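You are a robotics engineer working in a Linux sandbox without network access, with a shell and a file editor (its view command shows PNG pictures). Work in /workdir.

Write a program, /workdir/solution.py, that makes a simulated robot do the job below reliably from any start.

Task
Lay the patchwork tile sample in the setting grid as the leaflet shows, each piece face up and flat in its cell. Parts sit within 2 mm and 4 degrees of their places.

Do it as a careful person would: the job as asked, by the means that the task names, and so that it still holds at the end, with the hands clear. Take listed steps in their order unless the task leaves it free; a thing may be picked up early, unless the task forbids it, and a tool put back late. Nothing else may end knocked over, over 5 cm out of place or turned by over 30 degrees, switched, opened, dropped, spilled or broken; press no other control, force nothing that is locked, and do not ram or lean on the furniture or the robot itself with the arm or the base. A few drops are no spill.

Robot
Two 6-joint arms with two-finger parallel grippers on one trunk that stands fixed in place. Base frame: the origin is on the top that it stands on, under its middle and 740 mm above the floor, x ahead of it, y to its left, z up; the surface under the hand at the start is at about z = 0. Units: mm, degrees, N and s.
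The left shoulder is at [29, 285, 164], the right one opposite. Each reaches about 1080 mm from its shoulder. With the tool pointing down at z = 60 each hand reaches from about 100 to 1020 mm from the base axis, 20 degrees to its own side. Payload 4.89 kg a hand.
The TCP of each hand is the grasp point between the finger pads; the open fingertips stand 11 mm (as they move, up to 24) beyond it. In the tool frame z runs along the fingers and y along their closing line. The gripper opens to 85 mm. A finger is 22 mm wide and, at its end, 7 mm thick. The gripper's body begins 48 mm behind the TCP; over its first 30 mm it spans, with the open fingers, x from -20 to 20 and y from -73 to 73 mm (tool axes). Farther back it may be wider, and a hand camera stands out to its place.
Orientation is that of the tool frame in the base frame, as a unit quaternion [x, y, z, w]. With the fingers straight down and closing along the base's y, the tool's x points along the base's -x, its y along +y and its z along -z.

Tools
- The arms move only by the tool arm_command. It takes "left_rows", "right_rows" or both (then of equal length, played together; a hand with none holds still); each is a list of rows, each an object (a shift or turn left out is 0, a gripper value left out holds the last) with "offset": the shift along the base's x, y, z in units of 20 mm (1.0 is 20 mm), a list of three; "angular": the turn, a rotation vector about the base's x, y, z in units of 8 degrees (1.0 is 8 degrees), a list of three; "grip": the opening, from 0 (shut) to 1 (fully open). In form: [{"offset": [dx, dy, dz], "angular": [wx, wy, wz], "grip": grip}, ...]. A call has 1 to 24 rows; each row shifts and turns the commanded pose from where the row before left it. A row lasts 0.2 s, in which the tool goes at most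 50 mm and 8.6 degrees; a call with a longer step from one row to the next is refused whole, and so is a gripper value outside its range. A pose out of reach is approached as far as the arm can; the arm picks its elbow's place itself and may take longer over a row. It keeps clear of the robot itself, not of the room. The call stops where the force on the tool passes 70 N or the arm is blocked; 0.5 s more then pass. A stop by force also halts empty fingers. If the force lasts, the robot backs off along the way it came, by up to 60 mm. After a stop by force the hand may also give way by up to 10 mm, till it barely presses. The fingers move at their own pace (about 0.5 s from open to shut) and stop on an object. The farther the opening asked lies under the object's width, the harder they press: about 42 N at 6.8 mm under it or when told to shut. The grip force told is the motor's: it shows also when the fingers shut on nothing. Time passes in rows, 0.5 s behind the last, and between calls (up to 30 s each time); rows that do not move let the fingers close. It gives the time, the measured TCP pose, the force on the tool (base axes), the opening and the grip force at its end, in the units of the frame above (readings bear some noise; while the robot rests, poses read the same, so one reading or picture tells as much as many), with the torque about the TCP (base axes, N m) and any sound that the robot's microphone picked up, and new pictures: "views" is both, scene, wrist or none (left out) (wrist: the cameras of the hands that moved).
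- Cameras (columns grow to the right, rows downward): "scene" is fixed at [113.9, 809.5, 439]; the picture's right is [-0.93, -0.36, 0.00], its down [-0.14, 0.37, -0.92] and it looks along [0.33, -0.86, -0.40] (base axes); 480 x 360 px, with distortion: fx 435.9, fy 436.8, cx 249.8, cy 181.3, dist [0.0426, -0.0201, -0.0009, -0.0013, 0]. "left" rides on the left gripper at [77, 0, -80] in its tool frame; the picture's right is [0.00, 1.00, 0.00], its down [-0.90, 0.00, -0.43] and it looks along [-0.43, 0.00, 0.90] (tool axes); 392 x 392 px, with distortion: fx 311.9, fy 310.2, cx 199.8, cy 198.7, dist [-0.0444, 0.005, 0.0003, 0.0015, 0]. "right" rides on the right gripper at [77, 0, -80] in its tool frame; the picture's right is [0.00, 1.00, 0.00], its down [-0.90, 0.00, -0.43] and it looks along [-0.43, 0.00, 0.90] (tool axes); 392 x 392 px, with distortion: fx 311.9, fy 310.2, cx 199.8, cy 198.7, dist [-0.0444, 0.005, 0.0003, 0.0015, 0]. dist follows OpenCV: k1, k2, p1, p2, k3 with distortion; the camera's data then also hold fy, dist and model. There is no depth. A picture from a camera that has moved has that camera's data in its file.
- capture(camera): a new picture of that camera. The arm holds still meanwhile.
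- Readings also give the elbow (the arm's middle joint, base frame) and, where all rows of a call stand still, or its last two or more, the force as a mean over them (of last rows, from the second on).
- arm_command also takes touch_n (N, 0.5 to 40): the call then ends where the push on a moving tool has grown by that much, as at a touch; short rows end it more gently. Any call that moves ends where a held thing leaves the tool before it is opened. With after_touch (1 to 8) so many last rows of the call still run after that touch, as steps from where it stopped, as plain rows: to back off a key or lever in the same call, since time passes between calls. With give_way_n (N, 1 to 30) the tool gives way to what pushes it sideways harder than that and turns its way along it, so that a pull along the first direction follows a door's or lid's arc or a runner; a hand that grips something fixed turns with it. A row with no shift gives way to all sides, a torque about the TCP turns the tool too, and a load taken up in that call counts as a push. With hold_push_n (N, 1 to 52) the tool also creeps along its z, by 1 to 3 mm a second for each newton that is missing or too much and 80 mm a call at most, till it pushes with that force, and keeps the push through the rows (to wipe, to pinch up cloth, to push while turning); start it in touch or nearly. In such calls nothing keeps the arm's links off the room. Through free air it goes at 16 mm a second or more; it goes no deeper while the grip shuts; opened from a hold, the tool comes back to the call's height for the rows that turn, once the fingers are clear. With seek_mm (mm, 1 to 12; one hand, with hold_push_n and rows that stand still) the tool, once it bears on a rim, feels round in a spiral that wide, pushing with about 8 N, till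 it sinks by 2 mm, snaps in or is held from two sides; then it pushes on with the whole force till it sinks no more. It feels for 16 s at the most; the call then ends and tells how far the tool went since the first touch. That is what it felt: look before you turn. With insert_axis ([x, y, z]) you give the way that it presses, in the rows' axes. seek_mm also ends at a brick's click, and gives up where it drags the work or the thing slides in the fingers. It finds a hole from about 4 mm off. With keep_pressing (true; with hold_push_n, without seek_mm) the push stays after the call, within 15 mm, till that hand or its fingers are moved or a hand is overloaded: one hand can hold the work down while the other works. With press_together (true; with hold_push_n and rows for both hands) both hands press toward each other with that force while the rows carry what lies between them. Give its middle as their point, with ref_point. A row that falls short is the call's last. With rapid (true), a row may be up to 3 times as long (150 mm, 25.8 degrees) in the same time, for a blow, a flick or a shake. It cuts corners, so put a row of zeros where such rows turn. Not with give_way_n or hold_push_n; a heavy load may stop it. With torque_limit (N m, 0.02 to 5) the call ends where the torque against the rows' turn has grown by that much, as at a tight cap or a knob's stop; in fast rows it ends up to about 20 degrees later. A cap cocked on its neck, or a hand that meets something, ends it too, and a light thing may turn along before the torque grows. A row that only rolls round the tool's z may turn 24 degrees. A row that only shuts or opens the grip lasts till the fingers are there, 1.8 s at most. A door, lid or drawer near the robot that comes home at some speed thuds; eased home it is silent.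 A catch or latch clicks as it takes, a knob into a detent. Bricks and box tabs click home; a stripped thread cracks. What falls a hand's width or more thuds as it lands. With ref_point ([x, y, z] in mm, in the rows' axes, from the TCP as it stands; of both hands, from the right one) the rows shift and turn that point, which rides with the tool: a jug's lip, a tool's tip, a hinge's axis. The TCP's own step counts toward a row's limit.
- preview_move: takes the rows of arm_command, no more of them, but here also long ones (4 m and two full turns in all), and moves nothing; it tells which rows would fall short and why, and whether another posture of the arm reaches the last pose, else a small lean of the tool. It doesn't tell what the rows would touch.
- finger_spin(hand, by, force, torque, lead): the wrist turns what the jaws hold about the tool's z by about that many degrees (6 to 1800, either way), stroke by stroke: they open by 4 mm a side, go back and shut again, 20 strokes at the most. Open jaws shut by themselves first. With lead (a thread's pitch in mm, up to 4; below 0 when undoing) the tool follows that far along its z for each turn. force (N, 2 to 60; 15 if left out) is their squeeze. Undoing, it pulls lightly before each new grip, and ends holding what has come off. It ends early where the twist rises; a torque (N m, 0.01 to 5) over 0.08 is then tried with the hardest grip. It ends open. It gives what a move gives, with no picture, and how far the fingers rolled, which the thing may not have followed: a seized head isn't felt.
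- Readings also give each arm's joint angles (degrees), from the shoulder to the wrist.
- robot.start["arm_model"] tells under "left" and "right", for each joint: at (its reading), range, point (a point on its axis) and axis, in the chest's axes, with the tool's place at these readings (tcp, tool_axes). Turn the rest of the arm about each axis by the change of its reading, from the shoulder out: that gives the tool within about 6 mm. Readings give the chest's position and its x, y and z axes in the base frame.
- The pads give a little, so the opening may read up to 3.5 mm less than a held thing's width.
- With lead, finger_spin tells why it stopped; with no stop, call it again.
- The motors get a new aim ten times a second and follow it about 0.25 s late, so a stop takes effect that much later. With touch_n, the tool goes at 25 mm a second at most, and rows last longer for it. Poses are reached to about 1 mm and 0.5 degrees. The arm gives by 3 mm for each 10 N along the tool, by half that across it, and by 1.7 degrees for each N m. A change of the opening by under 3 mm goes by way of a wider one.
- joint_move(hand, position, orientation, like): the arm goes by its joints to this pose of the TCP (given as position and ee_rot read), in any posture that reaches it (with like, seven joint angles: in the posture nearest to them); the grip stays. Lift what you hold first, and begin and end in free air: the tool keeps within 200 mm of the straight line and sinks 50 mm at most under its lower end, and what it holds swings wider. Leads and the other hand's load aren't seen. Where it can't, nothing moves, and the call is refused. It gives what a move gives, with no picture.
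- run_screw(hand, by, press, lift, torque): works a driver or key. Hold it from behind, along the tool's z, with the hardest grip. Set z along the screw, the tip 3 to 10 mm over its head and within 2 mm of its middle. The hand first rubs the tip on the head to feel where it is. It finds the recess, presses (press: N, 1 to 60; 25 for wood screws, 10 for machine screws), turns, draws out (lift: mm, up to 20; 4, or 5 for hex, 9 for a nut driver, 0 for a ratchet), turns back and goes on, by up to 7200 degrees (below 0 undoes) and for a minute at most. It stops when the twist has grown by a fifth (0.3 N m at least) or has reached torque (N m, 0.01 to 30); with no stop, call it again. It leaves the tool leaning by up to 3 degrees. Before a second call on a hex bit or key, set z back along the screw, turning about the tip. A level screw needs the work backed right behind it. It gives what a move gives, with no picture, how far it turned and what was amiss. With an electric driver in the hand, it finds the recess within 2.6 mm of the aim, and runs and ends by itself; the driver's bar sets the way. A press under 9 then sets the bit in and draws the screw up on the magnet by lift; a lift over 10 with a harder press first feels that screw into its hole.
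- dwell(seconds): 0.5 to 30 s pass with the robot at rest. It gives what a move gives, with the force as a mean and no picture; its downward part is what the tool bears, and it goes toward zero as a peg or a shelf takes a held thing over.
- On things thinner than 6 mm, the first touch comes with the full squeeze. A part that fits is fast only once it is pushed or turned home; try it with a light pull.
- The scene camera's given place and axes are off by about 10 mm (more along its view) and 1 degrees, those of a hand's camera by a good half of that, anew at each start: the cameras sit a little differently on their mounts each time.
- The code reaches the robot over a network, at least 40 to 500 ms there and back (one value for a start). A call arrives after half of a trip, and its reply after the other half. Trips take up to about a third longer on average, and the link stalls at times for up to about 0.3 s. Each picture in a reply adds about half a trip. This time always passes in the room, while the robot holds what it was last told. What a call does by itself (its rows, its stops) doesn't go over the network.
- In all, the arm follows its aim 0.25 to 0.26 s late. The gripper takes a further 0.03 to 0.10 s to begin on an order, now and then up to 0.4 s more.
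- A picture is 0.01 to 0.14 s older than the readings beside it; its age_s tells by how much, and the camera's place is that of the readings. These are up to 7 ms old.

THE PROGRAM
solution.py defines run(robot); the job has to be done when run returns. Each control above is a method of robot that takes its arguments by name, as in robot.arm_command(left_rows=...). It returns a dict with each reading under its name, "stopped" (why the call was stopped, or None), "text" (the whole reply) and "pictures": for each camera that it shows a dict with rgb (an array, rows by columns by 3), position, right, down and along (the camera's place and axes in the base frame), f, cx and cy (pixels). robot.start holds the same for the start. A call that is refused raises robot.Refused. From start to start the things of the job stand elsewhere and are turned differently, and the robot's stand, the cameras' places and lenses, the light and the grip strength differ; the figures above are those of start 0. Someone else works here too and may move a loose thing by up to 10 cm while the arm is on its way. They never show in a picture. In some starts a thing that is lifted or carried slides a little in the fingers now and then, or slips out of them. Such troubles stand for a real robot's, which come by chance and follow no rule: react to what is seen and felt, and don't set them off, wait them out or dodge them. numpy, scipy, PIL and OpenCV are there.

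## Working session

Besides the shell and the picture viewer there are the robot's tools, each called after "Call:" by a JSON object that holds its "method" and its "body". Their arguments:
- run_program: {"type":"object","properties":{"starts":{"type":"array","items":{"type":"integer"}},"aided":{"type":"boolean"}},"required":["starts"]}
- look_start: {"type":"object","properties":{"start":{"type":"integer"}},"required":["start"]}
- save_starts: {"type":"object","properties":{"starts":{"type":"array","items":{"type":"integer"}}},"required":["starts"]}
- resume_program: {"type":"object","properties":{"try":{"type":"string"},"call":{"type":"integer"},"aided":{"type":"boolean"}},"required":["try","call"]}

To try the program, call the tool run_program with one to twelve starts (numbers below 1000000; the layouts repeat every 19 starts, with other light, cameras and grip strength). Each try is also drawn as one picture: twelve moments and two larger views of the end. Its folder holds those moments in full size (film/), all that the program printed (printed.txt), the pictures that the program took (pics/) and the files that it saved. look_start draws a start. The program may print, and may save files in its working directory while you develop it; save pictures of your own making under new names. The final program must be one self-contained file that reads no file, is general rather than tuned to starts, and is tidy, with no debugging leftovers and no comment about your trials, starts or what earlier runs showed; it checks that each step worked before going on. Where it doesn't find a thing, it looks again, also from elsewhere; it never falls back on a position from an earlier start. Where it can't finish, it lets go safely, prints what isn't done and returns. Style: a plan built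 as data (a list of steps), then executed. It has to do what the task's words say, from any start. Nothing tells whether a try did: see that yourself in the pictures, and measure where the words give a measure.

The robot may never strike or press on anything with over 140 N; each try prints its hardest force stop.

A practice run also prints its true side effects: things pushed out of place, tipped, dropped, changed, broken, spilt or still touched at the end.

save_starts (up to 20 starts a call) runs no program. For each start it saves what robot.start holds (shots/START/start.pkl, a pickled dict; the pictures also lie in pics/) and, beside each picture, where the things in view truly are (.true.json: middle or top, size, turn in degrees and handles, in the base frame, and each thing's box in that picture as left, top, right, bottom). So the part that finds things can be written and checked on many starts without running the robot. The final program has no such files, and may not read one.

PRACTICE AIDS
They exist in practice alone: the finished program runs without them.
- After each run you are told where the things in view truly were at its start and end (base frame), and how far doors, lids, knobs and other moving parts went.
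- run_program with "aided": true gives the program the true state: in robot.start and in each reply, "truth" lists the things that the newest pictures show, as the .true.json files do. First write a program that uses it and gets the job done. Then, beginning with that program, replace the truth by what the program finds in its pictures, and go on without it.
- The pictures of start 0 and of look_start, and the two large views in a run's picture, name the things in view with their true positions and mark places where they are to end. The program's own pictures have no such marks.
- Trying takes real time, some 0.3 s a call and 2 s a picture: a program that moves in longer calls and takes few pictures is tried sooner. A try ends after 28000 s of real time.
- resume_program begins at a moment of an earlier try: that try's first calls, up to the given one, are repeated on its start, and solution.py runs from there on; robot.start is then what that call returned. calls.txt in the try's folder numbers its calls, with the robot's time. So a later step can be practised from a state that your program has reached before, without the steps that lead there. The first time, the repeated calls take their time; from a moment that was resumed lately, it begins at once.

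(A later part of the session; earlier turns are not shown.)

Call:
{"method": "run_program", "body": {"starts": [10,11,12,13,14,15,16,17,18], "aided": true}}

```text
start 10: the program ran to its end; ended at 55 s after 45 calls; force stops 0; side effects: none; picture: runs/011_start10/film.png
truly, at the start (base frame, mm): star tile middle [161.0, 86.0, 7.0], turned -170.0 degrees; flower tile middle [623.0, 112.0, 7.0], turned -126.0 degrees; diamond tile middle [268.0, 217.0, 13.0], turned -88.0 degrees; diamond tile middle [366.0, 123.0, 13.0], turned 13.0 degrees; scroll tile middle [447.0, 200.0, 13.0], turned -113.0 degrees; wheel tile middle [152.0, 6.0, 7.0], turned -65.0 degrees; flower tile middle [351.0, 207.0, 13.0], turned 66.0 degrees; wheel tile middle [260.0, 45.0, 13.0], turned 42.0 degrees; star tile middle [142.0, 190.0, 7.0], turned -106.0 degrees; border strip middle [386.0, -340.0, 13.0], turned -90.0 degrees; corner piece middle [187.0, -465.0, 7.0], turned -123.0 degrees; border strip middle [376.0, -412.0, 13.0], turned 89.0 degrees; corner piece middle [167.0, -358.0, 7.0], turned 23.0 degrees; border strip middle [385.0, -454.0, 13.0], turned -90.0 degrees; corner piece middle [243.0, -340.0, 13.0], turned 37.0 degrees; border strip middle [385.0, -511.0, 13.0], turned -90.0 degrees
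truly, at the end (base frame, mm): flower tile middle [623.0, 112.0, 7.0], turned -126.0 degrees; diamond tile middle [268.0, 217.0, 13.0], turned -88.0 degrees; diamond tile middle [366.0, 123.0, 13.0], turned 13.0 degrees; scroll tile middle [447.0, 200.0, 13.0], turned -113.0 degrees; flower tile middle [351.0, 207.0, 13.0], turned 66.0 degrees; wheel tile middle [260.0, 45.0, 13.0], turned 42.0 degrees; border strip middle [386.0, -340.0, 13.0], turned -90.0 degrees; corner piece middle [187.0, -465.0, 7.0], turned -123.0 degrees; border strip middle [376.0, -412.0, 13.0], turned 89.0 degrees; corner piece middle [167.0, -358.0, 7.0], turned 23.0 degrees; border strip middle [385.0, -454.0, 13.0], turned -90.0 degrees; corner piece middle [243.0, -340.0, 13.0], turned 37.0 degrees; border strip middle [385.0, -511.0, 13.0], turned -90.0 degrees; corner piece middle [156.0, -566.0, 7.0], turned -86.0 degrees; tile leaflet middle [628.0, -159.0, 133.0], turned -95.0 degrees; fingertip towel middle [454.0, 379.0, 19.0]
[ 2.1000e-01  3.5052e+02 -1.5510e+02  1.0000e+00]
[   0.63  348.64 -156.58    1.  ]

start 11: the program ran to its end; ended at 60 s after 47 calls; force stops 0; side effects: none; picture: runs/011_start11/film.png
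truly, at the start (base frame, mm): star tile middle [364.0, 538.0, 13.0], turned -91.0 degrees; flower tile middle [165.0, 370.0, 7.0], turned -10.0 degrees; diamond tile middle [268.0, 517.0, 13.0], turned -88.0 degrees; diamond tile middle [445.0, 494.0, 13.0], turned 101.0 degrees; scroll tile middle [605.0, 394.0, 7.0], turned -97.0 degrees; wheel tile middle [166.0, 513.0, 7.0], turned 48.0 degrees; flower tile middle [178.0, 230.0, 7.0], turned 73.0 degrees; wheel tile middle [533.0, 421.0, 7.0], turned 2.0 degrees; star tile middle [280.0, 365.0, 13.0], turned -89.0 degrees; border strip middle [386.0, -53.0, 13.0], turned -87.0 degrees; corner piece middle [197.0, 99.0, 7.0], turned 83.0 degrees; border strip middle [389.0, -109.0, 13.0], turned -87.0 degrees; corner piece middle [182.0, -223.0, 7.0], turned -70.0 degrees; border strip middle [392.0, -166.0, 13.0], turned -87.0 degrees; corner piece middle [260.0, -109.0, 13.0], turned -27.0 degrees; border strip middle [395.0, -223.0, 13.0], turned -87.0 degrees
truly, at the end (base frame, mm): star tile middle [364.0, 538.0, 13.0], turned -91.0 degrees; flower tile middle [165.0, 370.0, 7.0], turned -10.0 degrees; diamond tile middle [268.0, 517.0, 13.0], turned -88.0 degrees; diamond tile middle [445.0, 494.0, 13.0], turned 101.0 degrees; scroll tile middle [605.0, 394.0, 7.0], turned -97.0 degrees; wheel tile middle [166.0, 513.0, 7.0], turned 48.0 degrees; flower tile middle [178.0, 230.0, 7.0], turned 73.0 degrees; wheel tile middle [533.0, 421.0, 7.0], turned 2.0 degrees; star tile middle [280.0, 365.0, 13.0], turned -89.0 degrees; border strip middle [386.0, -53.0, 13.0], turned -87.0 degrees; corner piece middle [197.0, 99.0, 7.0], turned 83.0 degrees; border strip middle [389.0, -109.0, 13.0], turned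 -87.0 degrees; corner piece middle [182.0, -223.0, 7.0], turned -70.0 degrees; border strip middle [392.0, -166.0, 13.0], turned -87.0 degrees; corner piece middle [260.0, -109.0, 13.0], turned -27.0 degrees; border strip middle [395.0, -223.0, 13.0], turned -87.0 degrees
[2.1000e-01 3.5294e+02 1.4703e+02 1.0000e+00]
[ 1.5000e-01  3.8804e+02 -1.2638e+02  1.0000e+00]
[  0.58 352.7  144.93  -1.  ]

start 12: the program ran to its end; ended at 56 s after 43 calls; force stops 0; side effects: none; picture: runs/011_start12/film.png
truly, at the start (base frame, mm): star tile middle [350.0, 335.0, 13.0], turned -92.0 degrees; flower tile middle [397.0, 258.0, 13.0], turned -107.0 degrees; diamond tile middle [171.0, 107.0, 7.0], turned -5.0 degrees; scroll tile middle [432.0, 417.0, 13.0], turned -90.0 degrees; wheel tile middle [166.0, 187.0, 7.0], turned 154.0 degrees; flower tile middle [273.0, 395.0, 13.0], turned -9.0 degrees; wheel tile middle [432.0, 335.0, 13.0], turned -90.0 degrees; star tile middle [350.0, 417.0, 13.0], turned -88.0 degrees; border strip middle [144.0, -67.0, 7.0], turned -163.0 degrees; corner piece middle [158.0, -324.0, 7.0], turned -15.0 degrees; border strip middle [382.0, -206.0, 13.0], turned -90.0 degrees; corner piece middle [274.0, -274.0, 13.0], turned -115.0 degrees; border strip middle [382.0, -263.0, 13.0], turned -90.0 degrees; corner piece middle [199.0, -284.0, 7.0], turned -179.0 degrees; border strip middle [382.0, -320.0, 13.0], turned -90.0 degrees; corner piece middle [125.0, -261.0, 7.0], turned 167.0 degrees
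truly, at the end (base frame, mm): star tile middle [350.0, 335.0, 13.0], turned -92.0 degrees; flower tile middle [397.0, 258.0, 13.0], turned -107.0 degrees; diamond tile middle [171.0, 107.0, 7.0], turned -5.0 degrees; scroll tile middle [432.0, 417.0, 13.0], turned -90.0 degrees; wheel tile middle [166.0, 187.0, 7.0], turned 154.0 degrees; flower tile middle [273.0, 395.0, 13.0], turned -9.0 degrees; wheel tile middle [432.0, 335.0, 13.0], turned -90.0 degrees; star tile middle [350.0, 417.0, 13.0], turned -88.0 degrees; border strip middle [144.0, -67.0, 7.0], turned -163.0 degrees; corner piece middle [158.0, -324.0, 7.0], turned -15.0 degrees; border strip middle [382.0, -206.0, 13.0], turned -90.0 degrees; corner piece middle [274.0, -274.0, 13.0], turned -115.0 degrees; border strip middle [382.0, -263.0, 13.0], turned -90.0 degrees; corner piece middle [199.0, -284.0, 7.0], turned -179.0 degrees; border strip middle [382.0, -320.0, 13.0], turned -90.0 degrees; corner piece middle [125.0, -261.0, 7.0], turned 167.0 degrees
[  0.62 354.09  50.47   1.  ]

start 13: the program ran to its end; ended at 57 s after 45 calls; force stops 0; side effects: none; picture: runs/011_start13/film.png
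truly, at the start (base frame, mm): star tile middle [79.0, 190.0, 7.0], turned 114.0 degrees; flower tile middle [359.0, 183.0, 13.0], turned 0.0 degrees; diamond tile middle [144.0, 3.0, 7.0], turned -94.0 degrees; diamond tile middle [165.0, -100.0, 7.0], turned 79.0 degrees; scroll tile middle [291.0, 45.0, 13.0], turned 129.0 degrees; wheel tile middle [163.0, 127.0, 7.0], turned -137.0 degrees; flower tile middle [441.0, 56.0, 13.0], turned 10.0 degrees; wheel tile middle [426.0, 232.0, 13.0], turned -10.0 degrees; star tile middle [574.0, 130.0, 7.0], turned 41.0 degrees; border strip middle [392.0, -348.0, 13.0], turned -93.0 degrees; border strip middle [390.0, -405.0, 13.0], turned -93.0 degrees; corner piece middle [184.0, -291.0, 7.0], turned 87.0 degrees; border strip middle [387.0, -462.0, 13.0], turned -93.0 degrees; corner piece middle [231.0, -568.0, 7.0], turned 80.0 degrees; border strip middle [384.0, -519.0, 13.0], turned -93.0 degrees; blue pyjama top middle [324.0, -700.0, 29.0]
truly, at the end (base frame, mm): star tile middle [79.0, 190.0, 7.0], turned 114.0 degrees; flower tile middle [359.0, 183.0, 13.0], turned 0.0 degrees; diamond tile middle [144.0, 3.0, 7.0], turned -94.0 degrees; diamond tile middle [165.0, -100.0, 7.0], turned 79.0 degrees; scroll tile middle [291.0, 45.0, 13.0], turned 129.0 degrees; wheel tile middle [163.0, 127.0, 7.0], turned -137.0 degrees; flower tile middle [441.0, 56.0, 13.0], turned 10.0 degrees; wheel tile middle [426.0, 232.0, 13.0], turned -10.0 degrees; star tile middle [574.0, 130.0, 7.0], turned 41.0 degrees; border strip middle [392.0, -348.0, 13.0], turned -93.0 degrees; border strip middle [390.0, -405.0, 13.0], turned -93.0 degrees; corner piece middle [184.0, -291.0, 7.0], turned 87.0 degrees; border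 strip middle [387.0, -462.0, 13.0], turned -93.0 degrees; corner piece middle [231.0, -568.0, 7.0], turned 80.0 degrees; border strip middle [384.0, -519.0, 13.0], turned -93.0 degrees; corner piece middle [270.0, -404.0, 13.0], turned 51.0 degrees
[ 2.0000e-01  3.4333e+02 -1.5679e+02 -1.0000e+00]
[   0.64  344.33 -156.25    1.  ]

start 14: the program ran to its end; ended at 64 s after 43 calls; force stops 0; side effects: none; picture: runs/011_start14/film.png
truly, at the start (base frame, mm): star tile middle [408.0, 331.0, 13.0], turned -156.0 degrees; flower tile middle [432.0, 253.0, 13.0], turned -90.0 degrees; diamond tile middle [163.0, 280.0, 7.0], turned 90.0 degrees; diamond tile middle [350.0, 253.0, 13.0], turned -92.0 degrees; scroll tile middle [432.0, 417.0, 13.0], turned -90.0 degrees; wheel tile middle [268.0, 253.0, 13.0], turned -88.0 degrees; flower tile middle [263.0, 354.0, 13.0], turned -86.0 degrees; wheel tile middle [570.0, 369.0, 7.0], turned 53.0 degrees; star tile middle [350.0, 417.0, 13.0], turned -88.0 degrees; border strip middle [382.0, -149.0, 13.0], turned -90.0 degrees; corner piece middle [132.0, -120.0, 7.0], turned 117.0 degrees; border strip middle [382.0, -206.0, 13.0], turned -90.0 degrees; corner piece middle [183.0, 51.0, 7.0], turned 144.0 degrees; border strip middle [382.0, -263.0, 13.0], turned -90.0 degrees; corner piece middle [157.0, -266.0, 7.0], turned 8.0 degrees; border strip middle [382.0, -320.0, 13.0], turned -90.0 degrees
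truly, at the end (base frame, mm): star tile middle [408.0, 331.0, 13.0], turned -156.0 degrees; flower tile middle [432.0, 253.0, 13.0], turned -90.0 degrees; diamond tile middle [163.0, 280.0, 7.0], turned 90.0 degrees; diamond tile middle [350.0, 253.0, 13.0], turned -92.0 degrees; scroll tile middle [432.0, 417.0, 13.0], turned -90.0 degrees; wheel tile middle [268.0, 253.0, 13.0], turned -88.0 degrees; flower tile middle [263.0, 354.0, 13.0], turned -86.0 degrees; wheel tile middle [570.0, 369.0, 7.0], turned 53.0 degrees; star tile middle [350.0, 417.0, 13.0], turned -88.0 degrees; border strip middle [382.0, -149.0, 13.0], turned -90.0 degrees; corner piece middle [132.0, -120.0, 7.0], turned 117.0 degrees; border strip middle [382.0, -206.0, 13.0], turned -90.0 degrees; corner piece middle [183.0, 51.0, 7.0], turned 144.0 degrees; border strip middle [382.0, -263.0, 13.0], turned -90.0 degrees; corner piece middle [157.0, -266.0, 7.0], turned 8.0 degrees; border strip middle [382.0, -320.0, 13.0], turned -90.0 degrees
[  0.61 349.99  52.43   1.  ]

start 15: the program ran to its end; ended at 49 s after 43 calls; force stops 0; side effects: none; picture: runs/011_start15/film.png
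truly, at the start (base frame, mm): star tile middle [96.0, 187.0, 7.0], turned -126.0 degrees; flower tile middle [495.0, 257.0, 7.0], turned 174.0 degrees; diamond tile middle [218.0, 367.0, 13.0], turned -88.0 degrees; diamond tile middle [86.0, 285.0, 7.0], turned 138.0 degrees; scroll tile middle [382.0, 367.0, 13.0], turned -90.0 degrees; wheel tile middle [218.0, 203.0, 13.0], turned -88.0 degrees; flower tile middle [312.0, 270.0, 13.0], turned -16.0 degrees; wheel tile middle [288.0, 189.0, 13.0], turned -6.0 degrees; star tile middle [316.0, 353.0, 13.0], turned -90.0 degrees; border strip middle [298.0, -188.0, 13.0], turned 92.0 degrees; corner piece middle [77.0, -123.0, 7.0], turned 79.0 degrees; border strip middle [332.0, -256.0, 13.0], turned -90.0 degrees; border strip middle [332.0, -313.0, 13.0], turned -90.0 degrees; border strip middle [332.0, -370.0, 13.0], turned -90.0 degrees; corner piece middle [126.0, -207.0, 7.0], turned 124.0 degrees; tile leaflet middle [580.0, -28.0, 133.0], turned -85.0 degrees
truly, at the end (base frame, mm): star tile middle [96.0, 187.0, 7.0], turned -126.0 degrees; flower tile middle [495.0, 257.0, 7.0], turned 174.0 degrees; diamond tile middle [218.0, 367.0, 13.0], turned -88.0 degrees; diamond tile middle [86.0, 285.0, 7.0], turned 138.0 degrees; scroll tile middle [382.0, 367.0, 13.0], turned -90.0 degrees; wheel tile middle [218.0, 203.0, 13.0], turned -88.0 degrees; flower tile middle [312.0, 270.0, 13.0], turned -16.0 degrees; wheel tile middle [288.0, 189.0, 13.0], turned -6.0 degrees; star tile middle [316.0, 353.0, 13.0], turned -90.0 degrees; border strip middle [298.0, -188.0, 13.0], turned 92.0 degrees; corner piece middle [77.0, -123.0, 7.0], turned 79.0 degrees; border strip middle [332.0, -256.0,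 13.0], turned -90.0 degrees; corner piece middle [220.0, -427.0, 7.0], turned -28.0 degrees; border strip middle [332.0, -313.0, 13.0], turned -90.0 degrees; corner piece middle [79.0, -289.0, 7.0], turned 108.0 degrees; border strip middle [332.0, -370.0, 13.0], turned -90.0 degrees
[  0.7  298.29   0.85  -1.  ]
left MISS [400.         300.84913301 260.        ] [400.7 298.5 255.4] None
left MISS [400. 450. 260.] [401.9 454.9 263.5] None
right MISS [ 297.56241335 -300.          269.2217986 ] [ 295.6 -300.9  265.8] None
right MISS [ 400.         -299.15086699  260.        ] [ 402.5 -299.   263.2] None

start 16: the program ran to its end; ended at 62 s after 45 calls; force stops 0; side effects: none; picture: runs/011_start16/film.png
truly, at the start (base frame, mm): star tile middle [364.0, 213.0, 13.0], turned -179.0 degrees; flower tile middle [359.0, 124.0, 13.0], turned -3.0 degrees; diamond tile middle [147.0, 10.0, 7.0], turned 176.0 degrees; diamond tile middle [136.0, 255.0, 7.0], turned -96.0 degrees; scroll tile middle [638.0, 158.0, 7.0], turned -158.0 degrees; wheel tile middle [279.0, 73.0, 13.0], turned -101.0 degrees; flower tile middle [156.0, 152.0, 7.0], turned 78.0 degrees; wheel tile middle [434.0, 98.0, 13.0], turned -7.0 degrees; star tile middle [353.0, 41.0, 13.0], turned 171.0 degrees; border strip middle [382.0, -349.0, 13.0], turned -90.0 degrees; border strip middle [382.0, -406.0, 13.0], turned -90.0 degrees; border strip middle [382.0, -463.0, 13.0], turned -90.0 degrees; corner piece middle [256.0, -430.0, 13.0], turned -170.0 degrees; border strip middle [382.0, -520.0, 13.0], turned -90.0 degrees; corner piece middle [484.0, -601.0, 7.0], turned 132.0 degrees; blue pyjama top middle [324.0, -700.0, 29.0]
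truly, at the end (base frame, mm): star tile middle [364.0, 213.0, 13.0], turned -179.0 degrees; flower tile middle [359.0, 124.0, 13.0], turned -3.0 degrees; diamond tile middle [147.0, 10.0, 7.0], turned 176.0 degrees; diamond tile middle [136.0, 255.0, 7.0], turned -96.0 degrees; scroll tile middle [638.0, 158.0, 7.0], turned -158.0 degrees; wheel tile middle [279.0, 73.0, 13.0], turned -101.0 degrees; flower tile middle [156.0, 152.0, 7.0], turned 78.0 degrees; wheel tile middle [434.0, 98.0, 13.0], turned -7.0 degrees; star tile middle [353.0, 41.0, 13.0], turned 171.0 degrees; border strip middle [382.0, -349.0, 13.0], turned -90.0 degrees; corner piece middle [191.0, -277.0, 7.0], turned -89.0 degrees; border strip middle [382.0, -406.0, 13.0], turned -90.0 degrees; corner piece middle [263.0, -361.0, 13.0], turned 29.0 degrees; border strip middle [382.0, -463.0, 13.0], turned -90.0 degrees; border strip middle [382.0, -520.0, 13.0], turned -90.0 degrees; corner piece middle [484.0, -601.0, 7.0], turned 132.0 degrees
[ 2.0000e-01  3.4550e+02 -1.4549e+02  1.0000e+00]
[   0.63  346.65 -148.41    1.  ]

start 17: the program ran to its end; ended at 52 s after 43 calls; force stops 0; side effects: none; picture: runs/011_start17/film.png
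truly, at the start (base frame, mm): star tile middle [288.0, 287.0, 13.0], turned -9.0 degrees; diamond tile middle [247.0, 193.0, 13.0], turned 28.0 degrees; scroll tile middle [575.0, 451.0, 7.0], turned 15.0 degrees; wheel tile middle [122.0, -55.0, 7.0], turned -92.0 degrees; flower tile middle [202.0, 369.0, 13.0], turned 74.0 degrees; wheel tile middle [403.0, 279.0, 13.0], turned 177.0 degrees; star tile middle [300.0, 367.0, 13.0], turned -88.0 degrees; border strip middle [332.0, -199.0, 13.0], turned -90.0 degrees; corner piece middle [198.0, -422.0, 11.0], turned -100.0 degrees; border strip middle [332.0, -257.0, 13.0], turned -90.0 degrees; corner piece middle [121.0, 11.0, 7.0], turned -18.0 degrees; border strip middle [287.0, -317.0, 13.0], turned 92.0 degrees; corner piece middle [245.0, -432.0, 7.0], turned -27.0 degrees; border strip middle [391.0, -441.0, 7.0], turned -89.0 degrees; corner piece middle [128.0, -290.0, 7.0], turned -10.0 degrees; tile leaflet middle [563.0, -7.0, 133.0], turned -91.0 degrees
truly, at the end (base frame, mm): star tile middle [288.0, 287.0, 13.0], turned -9.0 degrees; flower tile middle [112.0, 119.0, 7.0], turned 117.0 degrees; diamond tile middle [33.0, 296.0, 7.0], turned 42.0 degrees; diamond tile middle [247.0, 193.0, 13.0], turned 28.0 degrees; scroll tile middle [575.0, 451.0, 7.0], turned 15.0 degrees; wheel tile middle [122.0, -55.0, 7.0], turned -92.0 degrees; flower tile middle [202.0, 369.0, 13.0], turned 74.0 degrees; wheel tile middle [403.0, 279.0, 13.0], turned 177.0 degrees; star tile middle [300.0, 367.0, 13.0], turned -88.0 degrees; border strip middle [332.0, -199.0, 13.0], turned -90.0 degrees; corner piece middle [198.0, -422.0, 11.0], turned -100.0 degrees; border strip middle [332.0, -257.0,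 13.0], turned -90.0 degrees; corner piece middle [121.0, 11.0, 7.0], turned -18.0 degrees; border strip middle [287.0, -317.0, 13.0], turned 92.0 degrees; corner piece middle [245.0, -432.0, 7.0], turned -27.0 degrees; corner piece middle [128.0, -290.0, 7.0], turned -10.0 degrees
[ 7.2000e-01  2.9741e+02 -1.7000e-01 -1.0000e+00]

start 18: the program ran to its end; ended at 66 s after 43 calls; force stops 0; side effects: none; picture: runs/011_start18/film.png
truly, at the start (base frame, mm): star tile middle [262.0, 316.0, 13.0], turned 168.0 degrees; flower tile middle [141.0, 274.0, 7.0], turned 166.0 degrees; diamond tile middle [116.0, 116.0, 7.0], turned 154.0 degrees; diamond tile middle [421.0, 146.0, 13.0], turned 36.0 degrees; scroll tile middle [608.0, 209.0, 7.0], turned -169.0 degrees; wheel tile middle [344.0, 133.0, 13.0], turned -92.0 degrees; flower tile middle [268.0, 235.0, 13.0], turned -92.0 degrees; wheel tile middle [432.0, 235.0, 13.0], turned -90.0 degrees; star tile middle [533.0, 333.0, 7.0], turned -83.0 degrees; border strip middle [382.0, -250.0, 13.0], turned -90.0 degrees; corner piece middle [175.0, -298.0, 7.0], turned 159.0 degrees; border strip middle [382.0, -307.0, 13.0], turned -90.0 degrees; corner piece middle [236.0, -230.0, 13.0], turned -9.0 degrees; border strip middle [382.0, -363.0, 13.0], turned -90.0 degrees; corner piece middle [276.0, -441.0, 13.0], turned -98.0 degrees; border strip middle [382.0, -420.0, 13.0], turned -90.0 degrees
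truly, at the end (base frame, mm): star tile middle [262.0, 316.0, 13.0], turned 168.0 degrees; flower tile middle [141.0, 274.0, 7.0], turned 166.0 degrees; diamond tile middle [116.0, 116.0, 7.0], turned 154.0 degrees; diamond tile middle [421.0, 146.0, 13.0], turned 36.0 degrees; scroll tile middle [608.0, 209.0, 7.0], turned -169.0 degrees; wheel tile middle [344.0, 133.0, 13.0], turned -92.0 degrees; flower tile middle [268.0, 235.0, 13.0], turned -92.0 degrees; wheel tile middle [432.0, 235.0, 13.0], turned -90.0 degrees; star tile middle [533.0, 333.0, 7.0], turned -83.0 degrees; border strip middle [382.0, -250.0, 13.0], turned -90.0 degrees; corner piece middle [175.0, -298.0, 7.0], turned 159.0 degrees; border strip middle [382.0, -307.0, 13.0], turned -90.0 degrees; corner piece middle [236.0, -230.0, 13.0], turned -9.0 degrees; border strip middle [382.0, -363.0, 13.0], turned -90.0 degrees; corner piece middle [276.0, -441.0, 13.0], turned -98.0 degrees; border strip middle [382.0, -420.0, 13.0], turned -90.0 degrees
[  0.58 357.17 -59.56  -1.  ]
```

```bash
cd /workdir && ls -la . dev runs | head -100 && cat dev/p1_base.py
```

```text
.:
total 48
drwxr-xr-x  8 agent agent  4096 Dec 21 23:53 .
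drwxr-xr-x 22 root  root   4096 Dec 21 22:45 ..
drwxr-xr-x  2 agent agent  4096 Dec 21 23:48 dev
drwxr-xr-x  2 agent agent  4096 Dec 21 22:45 pics
drwxr-xr-x 29 agent agent  4096 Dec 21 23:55 runs
drwxr-xr-x 21 agent agent  4096 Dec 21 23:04 shots
-rw-r--r--  1 agent agent 10532 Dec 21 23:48 solution.py
drwxr-xr-x  3 agent agent  4096 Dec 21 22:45 start0
drwxr-xr-x  2 agent agent  4096 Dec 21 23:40 tmp

dev:
total 40
drwxr-xr-x 2 agent agent 4096 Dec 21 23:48 .
drwxr-xr-x 8 agent agent 4096 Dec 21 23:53 ..
-rw-r--r-- 1 agent agent 2823 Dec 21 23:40 ba0.py
-rw-r--r-- 1 agent agent 1679 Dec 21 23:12 base.py
-rw-r--r-- 1 agent agent 1006 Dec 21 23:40 cam0.py
-rw-r--r-- 1 agent agent 1683 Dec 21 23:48 collect1.py
-rw-r--r-- 1 agent agent  626 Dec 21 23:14 mont.py
-rw-r--r-- 1 agent agent 8849 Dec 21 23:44 p1_base.py

runs:
total 116
drwxr-xr-x 29 agent agent 4096 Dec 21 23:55 .
drwxr-xr-x  8 agent agent 4096 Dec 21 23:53 ..
drwxr-xr-x  3 agent agent 4096 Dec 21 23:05 002_start1
drwxr-xr-x  4 agent agent 4096 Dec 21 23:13 003_start0
drwxr-xr-x  4 agent agent 4096 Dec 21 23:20 004_start0
drwxr-xr-x  4 agent agent 4096 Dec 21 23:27 005_start0
drwxr-xr-x  4 agent agent 4096 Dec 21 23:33 006_start8
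drwxr-xr-x  4 agent agent 4096 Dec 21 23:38 007_start8
drwxr-xr-x  4 agent agent 4096 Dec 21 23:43 008_start0
drwxr-xr-x  4 agent agent 4096 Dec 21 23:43 008_start7
drwxr-xr-x  4 agent agent 4096 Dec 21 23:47 009_start0
drwxr-xr-x  4 agent agent 4096 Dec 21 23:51 010_start1
drwxr-xr-x  4 agent agent 4096 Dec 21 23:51 010_start2
drwxr-xr-x  4 agent agent 4096 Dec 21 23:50 010_start3
drwxr-xr-x  4 agent agent 4096 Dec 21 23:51 010_start4
drwxr-xr-x  4 agent agent 4096 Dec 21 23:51 010_start5
drwxr-xr-x  4 agent agent 4096 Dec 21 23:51 010_start6
drwxr-xr-x  4 agent agent 4096 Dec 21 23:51 010_start7
drwxr-xr-x  4 agent agent 4096 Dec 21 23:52 010_start8
drwxr-xr-x  4 agent agent 4096 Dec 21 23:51 010_start9
drwxr-xr-x  4 agent agent 4096 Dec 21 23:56 011_start10
drwxr-xr-x  4 agent agent 4096 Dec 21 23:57 011_start11
drwxr-xr-x  4 agent agent 4096 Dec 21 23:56 011_start12
drwxr-xr-x  4 agent agent 4096 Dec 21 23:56 011_start13
drwxr-xr-x  4 agent agent 4096 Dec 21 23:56 011_start14
drwxr-xr-x  4 agent agent 4096 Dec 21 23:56 011_start15
drwxr-xr-x  4 agent agent 4096 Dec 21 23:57 011_start16
drwxr-xr-x  4 agent agent 4096 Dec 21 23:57 011_start17
drwxr-xr-x  4 agent agent 4096 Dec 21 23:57 011_start18
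import cv2
import numpy as np
from scipy.optimize import least_squares
from scipy.spatial.transform import Rotation

# ---------------------------------------------------------------- geometry
TOOL_DOWN = np.diag([-1.0, 1.0, -1.0])
CAMERA_IN_TOOL = np.array([77.0, 0.0, -80.0])
CAMERA_SLANT = 25.5
GRID_FLOOR = 18.0
GRID_INNER = 107.5
UP = np.array([0.0, 0.0, 1.0])


def turn_z(yaw):
    c, s = np.cos(np.radians(yaw)), np.sin(np.radians(yaw))
    return np.array([[c, -s, 0.0], [s, c, 0.0], [0.0, 0.0, 1.0]])


def tool_axes(yaw, lean=0.0):
    """Tool frame, fingers down, turned by yaw; a lean above 0 points the fingers back, under the camera."""
    return turn_z(yaw) @ Rotation.from_euler('y', lean, degrees=True).as_matrix() @ TOOL_DOWN


def wrap(angle, period=360.0):
    return (angle + period / 2) % period - period / 2


def sample(image, uv):
    flat = np.asarray(uv, np.float32).reshape(-1, 2)
    count = len(flat)
    flat = np.resize(flat, (-(-count // 1024), 1024, 2))
    out = cv2.remap(image, flat, None, cv2.INTER_LINEAR, borderMode=cv2.BORDER_CONSTANT)
    return out.reshape((-1,) + image.shape[2:])[:count].reshape(uv.shape[:-1] + image.shape[2:])


class View:
    def __init__(self, picture, mount, opening=85.0):
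        self.picture, self.mount, self.opening = picture, mount, opening
        self.rgb = np.asarray(picture['rgb'], np.float32)
        self.given_axes = Rotation.from_matrix(
            np.array([picture['right'], picture['down'], picture['along']]).T).as_matrix()
        self.given_place = np.array(picture['position'], float)
        self.log = np.log(self.rgb + 12.0)
        self.valid = np.zeros(self.rgb.shape[:2], np.float32)
        self.valid[2:-2, 2:-2] = 1
        self.valid[268:, :88] = 0
        self.valid[268:, -88:] = 0

    def pose(self, mount=None):
        mount = self.mount if mount is None else mount
        return (self.given_place + self.given_axes @ mount[:3],
                self.given_axes @ Rotation.from_rotvec(mount[3:], degrees=True).as_matrix())

    def project(self, points, mount=None):
        place, axes = self.pose(mount)
        local = (points - place) @ axes
        depth = np.maximum(local[..., 2], 1.0)
        x, y = np.clip(local[..., 0] / depth, -1.5, 1.5), np.clip(local[..., 1] / depth, -1.5, 1.5)
        p = self.picture
        k1, k2, p1, p2, k3 = p.get('dist', np.zeros(5))
        r = x * x + y * y
        gain = 1 + r * (k1 + r * (k2 + r * k3))
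        return np.stack([p['f'] * (x * gain + 2 * p1 * x * y + p2 * (r + 2 * x * x)) + p['cx'],
                         p.get('fy', p['f']) * (y * gain + p1 * (r + 2 * y * y) + 2 * p2 * x * y) + p['cy']], -1)

    def plane(self, centre, yaw, half, step):
        """Pixels of a level square around centre: rows run along its x, columns along its y."""
        ticks = np.arange(-half, half + step / 2, step)
        a, b = np.meshgrid(ticks, ticks, indexing='ij')
        points = np.stack([a, b, 0 * a], -1) @ turn_z(yaw).T + centre
        return points, self.project(points)

    def footprint(self, z):
        place, axes = self.pose()
        ray = axes[:, 2]
        return place + ray * (z - place[2]) / ray[2], (place[2] - z) / -ray[2]


def find_outlines(view, size, z, step, turn_step, count):
    """Best places (score, x, y, yaw) for a level rectangle at height z."""
    centre, distance = view.footprint(z)
    half = step * round(distance * 0.9 / step)
    smooth = cv2.GaussianBlur(view.log, (0, 0), max(0.6, 0.5 * step * view.picture['f'] / distance))
    found = []
    for yaw in np.arange(0, 90, turn_step):
        points, uv = view.plane(centre, yaw, half, step)
        image, seen = sample(smooth, uv), sample(view.valid, uv) > 0.99
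        seen = cv2.erode(seen.astype(np.uint8), np.ones((3, 3)))
        edge = [cv2.Sobel(image, cv2.CV_32F, axis, 1 - axis, scale=1 / 8) for axis in (0, 1)]
        edge = [np.sqrt((e * e).sum(2)) for e in edge]
        edge = [np.sqrt(np.maximum(edge[k] - 0.5 * edge[1 - k], 0)) * seen for k in (0, 1)]
        for quarter in ((0,) if size[0] == size[1] else (0, 1)):
            span = np.array(size[::-1] if quarter else size) / step
            sides = []
            for axis in (0, 1):
                run = int(span[1 - axis] / 2) * 2 - 1
                line = cv2.blur(edge[axis], (1, run) if axis else (run, 1))
                for sign in (-1, 1):
                    shift = np.float32([[1, 0, sign * span[1] / 2 * axis], [0, 1, sign * span[0] / 2 * (1 - axis)]])
                    sides.append(cv2.warpAffine(line, shift, line.shape[::-1]))
            score = (np.mean(sides, 0) + np.min(sides, 0)) / 2
            peak = (score == cv2.dilate(score, np.ones((5, 5)))) & (score > 0.05)
            found += [(s, p[0], p[1], yaw + 90 * quarter) for s, p in zip(score[peak], points[peak])]
    found.sort(reverse=True)
    best = []
    for f in found[:4000]:
        if len(best) < count and all(np.hypot(f[1] - b[1], f[2] - b[2]) > 0.5 * min(size) for b in best):
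            best.append(f)
    return best


class Arm:
    def __init__(self, robot, name):
        self.robot, self.name = robot, name
        self.mount = np.zeros(6)
        self.note(robot.start)
        self.aim, self.yaw, self.lean = self.place.copy(), 0.0, 0.0
        self.aim_axes = self.axes.copy()

    def note(self, reply):
        self.reply = reply
        self.place = np.array(reply[self.name + '_position'], float)
        self.axes = Rotation.from_quat(reply[self.name + '_ee_rot']).as_matrix()
        self.opening = reply[self.name + '_grip_width']

    def go(self, place, yaw, lean=0.0, pace=45.0, opening=None, **options):
        place = np.array(place, float)
        askew = Rotation.from_matrix(self.aim_axes @ tool_axes(self.yaw, self.lean).T).as_rotvec(degrees=True)
        swing = np.hypot(yaw - self.yaw, lean - self.lean) + np.linalg.norm(askew)
        count = int(max(1, np.ceil(np.linalg.norm(place - self.aim) / pace), np.ceil(swing / 8.0)))
        rows, last = [], self.aim_axes
        for part in np.arange(1, count + 1) / count:
            axes = (Rotation.from_rotvec(askew * (1 - part), degrees=True).as_matrix()
                    @ tool_axes(self.yaw + (yaw - self.yaw) * part, self.lean + (lean - self.lean) * part))
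            rows.append({'offset': ((place - self.aim) / count / 20).tolist(),
                         'angular': (Rotation.from_matrix(axes @ last.T).as_rotvec(degrees=True) / 8).tolist()})
            if opening is not None:
                rows[-1]['grip'] = opening / 85
            last = axes
        for k in range(0, count, 24):
            self.note(self.robot.arm_command(**{self.name + '_rows': rows[k:k + 24]}, **options))
            if self.reply['stopped']:
                break
        middle = (self.yaw + yaw) / 2
        self.aim, self.aim_axes, self.yaw, self.lean = place, last, yaw, lean
        miss = np.linalg.norm(self.place - place)
        if miss > 4 or self.reply['stopped'] or Rotation.from_matrix(last @ self.axes.T).magnitude() > 0.03:
            print(self.name, 'MISS', place, self.place, self.reply['stopped'])
            self.aim, self.aim_axes = self.place.copy(), self.axes.copy()
            y, l, _ = Rotation.from_matrix(self.axes @ TOOL_DOWN).as_euler('ZYX', degrees=True)
            self.yaw, self.lean = middle + wrap(y - middle), l

    def look_from(self, camera, yaw, lean=CAMERA_SLANT):
        self.go(np.array(camera) - tool_axes(yaw, lean) @ CAMERA_IN_TOOL, yaw, lean)
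        return self.look()

    def look(self):
        return View(self.robot.capture(camera=self.name)['pictures'][self.name], self.mount, self.opening)


def find_grid(view):
    """Rough place (score, x, y, yaw) of the grey floor within its brown frame."""
    centre, distance = view.footprint(GRID_FLOOR)
    step, best = 2.5, (0.0, 0.0, 0.0, 0.0)
    greyness = 2 * view.log[..., 2] - view.log[..., 0] - 0.5 * view.log[..., 1]
    for yaw in np.arange(-45, 45, 2.0):
        points, uv = view.plane(centre, yaw, step * round(distance * 0.7 / step), step)
        image, seen = sample(greyness, uv), (sample(view.valid, uv) > 0.99).astype(np.float32)
        lines = []
        for axis in (0, 1):
            rise = np.roll(image, -2, axis) - np.roll(image, 2, axis)
            rise = np.clip(rise, -0.8, 0.8) * np.roll(seen, -2, axis) * np.roll(seen, 2, axis)
            lines.append(cv2.GaussianBlur(cv2.blur(rise, (1, 81) if axis else (81, 1)), (0, 0), 1))
        for half in round(GRID_INNER / step) + np.arange(-3, 4):
            sides = [sign * np.roll(lines[axis], sign * half, axis) for axis in (0, 1) for sign in (-1, 1)]
            score = (np.mean(sides, 0) + np.min(sides, 0)) / 2
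            k = np.unravel_index(score.argmax(), score.shape)
            best = max(best, (score[k], points[k][0], points[k][1], yaw))
    return best
```

```bash
cd /workdir && cat dev/collect1.py dev/ba0.py dev/mont.py dev/cam0.py
```

```text
import pickle
def run(robot):
    log=[]; truth=list(robot.start.get('truth',[]))
    cap=robot.capture
    def look(arm,tag):
        o=robot.capture(camera=arm.name)
        log.append(dict(tag=tag,cam=arm.name,pic=o['pictures'][arm.name],truth=o.get('truth'),opening=arm.opening,place=arm.place,axes=arm.axes))
        return View(o['pictures'][arm.name],arm.mount)
    def at(arm,c,yaw,lean,tag):
        arm.go(np.array(c,float)-tool_axes(yaw,lean)@CAMERA_IN_TOOL,yaw,lean)
        return look(arm,tag)
    L,R=Arm(robot,'left'),Arm(robot,'right')
    for a in (L,R): a.go([min(a.place[0],400),a.place[1],275],0)
    R.go([400,-450,275],0)
    best=(0,)
    for y in (0,-170,170):
        c=find_grid(at(L,[320,y,380],0,25.5,'first')); print(np.round(c,2))
        best=max(best,c)
        if best[0]>.4: break
    _,gx,gy,gyaw=best
    for arm,other,s in ((L,R,1),(R,L,-1)):
        other.go([400,-s*max(450,400-s*gy),260],0)
        for yaw,lean,back,z in ((0,25.5,0,290),(-s*110,15,35,260),(0,0,90,230),(s*70,20,20,260)):
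            c=np.array([gx,gy,z])-turn_z(yaw)@[back+20,0,0]
            at(arm,c,yaw,lean,'cal')
        at(arm,[gx-140,gy+s*80,380],0,25.5,'survey')
        at(arm,[290,s*300,380],0,40,'survey')
        at(arm,[gx-10,gy+s*330,380],0,25.5,'survey')
        at(arm,[gx+100,gy+s*350,360],0,10,'survey')
        arm.go([400,gy+s*300,260],0)
        if s<0:
            at(arm,[gx+20,gy-150,250],0,-25,'leaflet')
            if ROOM:
                at(arm,[gx-150,gy-150,250],0,-90,'room')
                at(arm,[gx-50,gy-100,150],0,-90,'room')
                at(arm,[gx-100,gy-100,300],0,-90,'room')
    pickle.dump(log,open('log.pkl','wb'))
ROOM=False
import sys;sys.path.insert(0,'dev')
from mont import *
from cam0 import *
from scipy.optimize import least_squares
from scipy.ndimage import map_coordinates, gaussian_filter
L=pickle.load(open('runs/005_start0/log.pkl','rb'))
G=[l['pic'] for l in L if l['tag']=='grid']
L=pickle.load(open('runs/003_start0/log.pkl','rb'))
G+=[l['pic'] for l in L if l['tag']=='grid']
def pts(g,half,bias=0):
    t=np.linspace(-105,105,71); t=t[np.abs(np.abs(t)-85)>5]
    P=[];N=[]
    for k in range(4):
        a=np.radians(g[2]+90*k); n=np.array([np.cos(a),np.sin(a),0]); u=np.array([-n[1],n[0],0])
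        P.append(np.array([g[0],g[1],18.])+half*n+t[:,None]*u); N.append(np.tile(n,(len(t),1)))
    return np.vstack(P),np.vstack(N)
def measure(pic,corr,g,half,rng):
    P,N=pts(g,half)
    uv=project(pic,P,corr); T=np.cross(N,[0,0,1.]); t=project(pic,P+T,corr)-uv; t/=np.linalg.norm(t,axis=1)[:,None]
    n=np.stack([-t[:,1],t[:,0]],1); n*=np.sign(((project(pic,P+N,corr)-uv)*n).sum(1))[:,None]
    s=np.arange(-rng,rng+.01,.25)
    im=gaussian_filter(pic['rgb'][...,2].astype(float),.6)
    q=uv[:,None]+s[None,:,None]*n[:,None]
    pr=map_coordinates(im,[q[...,1],q[...,0]],order=3)
    d=-np.gradient(pr,axis=1)*4
    i=d[:,1:-1].argmax(1)+1; r=np.arange(len(i))
    a,b,c=d[r,i-1],d[r,i],d[r,i+1]
    off=s[i]+.25*.5*(a-c)/(a-2*b+c-1e-9)
    ok=(q.min((1,2))>2)&(q.max((1,2))<389)&(b>8)&~((uv[:,1]>270)&(np.abs(uv[:,0]-200)>105))&(np.abs(off)<rng)
    return ok,uv+off[:,None]*n,n
x=np.array([0,0,0,0,0,0,350,0,0,113,0,1.,0,0])
for rng in (14,8,3,3):
    M=[measure(p,x[:6],x[6:9],x[9],rng) for p in G]
    def res(x,split=False):
        P,N=pts(x[6:9],x[9])
        r=[((project(dict(p,cx=p['cx']+x[12],cy=p['cy']+x[13]),P[ok],x[:6],x[11])-m[ok])*n[ok]).sum(1)+x[10] for p,(ok,m,n) in zip(G,M)]
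        return r if split else np.concatenate(r+[x[:3]/50,x[3:6]/5,[(x[11]-1)*W,x[12]*W/300,x[13]*W/300]])
    W=1e5
    o=least_squares(res,x,loss='soft_l1',f_scale=.3,x_scale='jac'); x=o.x
    print(np.round(x,3),np.median(np.abs(o.fun)))
print([ (len(r),round(np.median(np.abs(r)),2)) for r in res(x,True) if len(r)])
print(np.sqrt(np.diag(np.linalg.inv(o.jac.T@o.jac)))*.2)
np.save('tmp/corr0.npy',x)
W=1;o=least_squares(res,x,loss='soft_l1',f_scale=.3,x_scale='jac');print(np.round(o.x,3),np.median(np.abs(o.fun)))
ims=[rect(G[i],x[6:8],140,22,.25,x[:6],x[8]) for i in (0,1,4,5,12,13)]
for im in ims:
    g=im.astype(float).mean(2)
    print('row',end=' ')
    for pr in (g[470:650].mean(0),g[:,470:650].mean(1)):
        pr=pr-gaussian_filter(pr,8); 
        for c in (-85,-28,28,85):
            i=int((c+140)*4); w=pr[i-8:i+9]; print(round((i-8+w.argmax())/4-140,1),end=' ')
    print()
mont([np.mean([rect(G[i],x[6:8],140,z,.33,x[:6],x[8]) for i in (0,1,2,4,5,6,12,13,14)],0).astype(np.uint8) for z in (20,23)],2,'tmp/a.png')
import sys,pickle,numpy as np,cv2
def mont(ims,cols,path,scale=1,labels=None):
    ims=[cv2.resize(i,None,fx=scale,fy=scale,interpolation=cv2.INTER_CUBIC) if scale!=1 else i.copy() for i in ims]
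    H=max(i.shape[0] for i in ims);W=max(i.shape[1] for i in ims)
    rows=(len(ims)+cols-1)//cols
    o=np.zeros((rows*H,cols*W,3),np.uint8)
    for k,i in enumerate(ims):
        i=np.ascontiguousarray(i)
        if i.ndim==2: i=np.dstack([i]*3)
        if labels: cv2.putText(i,str(labels[k]),(3,12),0,0.4,(255,255,0),1)
        o[k//cols*H:k//cols*H+i.shape[0],k%cols*W:k%cols*W+i.shape[1]]=i
    cv2.imwrite(path,o[:,:,::-1])
import numpy as np, cv2
from scipy.spatial.transform import Rotation as Rot
def cam_pose(pic,corr=np.zeros(6)):
    R=Rot.from_matrix(np.array([pic['right'],pic['down'],pic['along']]).T).as_matrix()
    p=np.array(pic['position'],float)+R@corr[:3]
    return p,R@Rot.from_rotvec(corr[3:6],degrees=True).as_matrix()
def project(pic,P,corr=np.zeros(6),fs=1):
    p,R=cam_pose(pic,corr)
    c=(np.asarray(P,float)-p)@R
    x=c[...,0]/c[...,2];y=c[...,1]/c[...,2]
    k1,k2,p1,p2,k3=pic['dist'];r=x*x+y*y
    g=1+r*(k1+r*(k2+r*k3))
    return np.stack([fs*pic['f']*(x*g+2*p1*x*y+p2*(r+2*x*x))+pic['cx'],fs*pic['fy']*(y*g+p1*(r+2*y*y)+2*p2*x*y)+pic['cy']],-1)
def rect(pic,c,half,z,res,corr=np.zeros(6),yaw=0):
    a=np.arange(-half,half+1e-6,res)
    X,Y=np.meshgrid(-a,-a,indexing='ij')
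    cs,sn=np.cos(np.radians(yaw)),np.sin(np.radians(yaw))
    uv=project(pic,np.stack([c[0]+cs*X-sn*Y,c[1]+sn*X+cs*Y,X*0+z],-1),corr).astype(np.float32)
    return cv2.remap(pic['rgb'],uv[...,0],uv[...,1],cv2.INTER_CUBIC)
```

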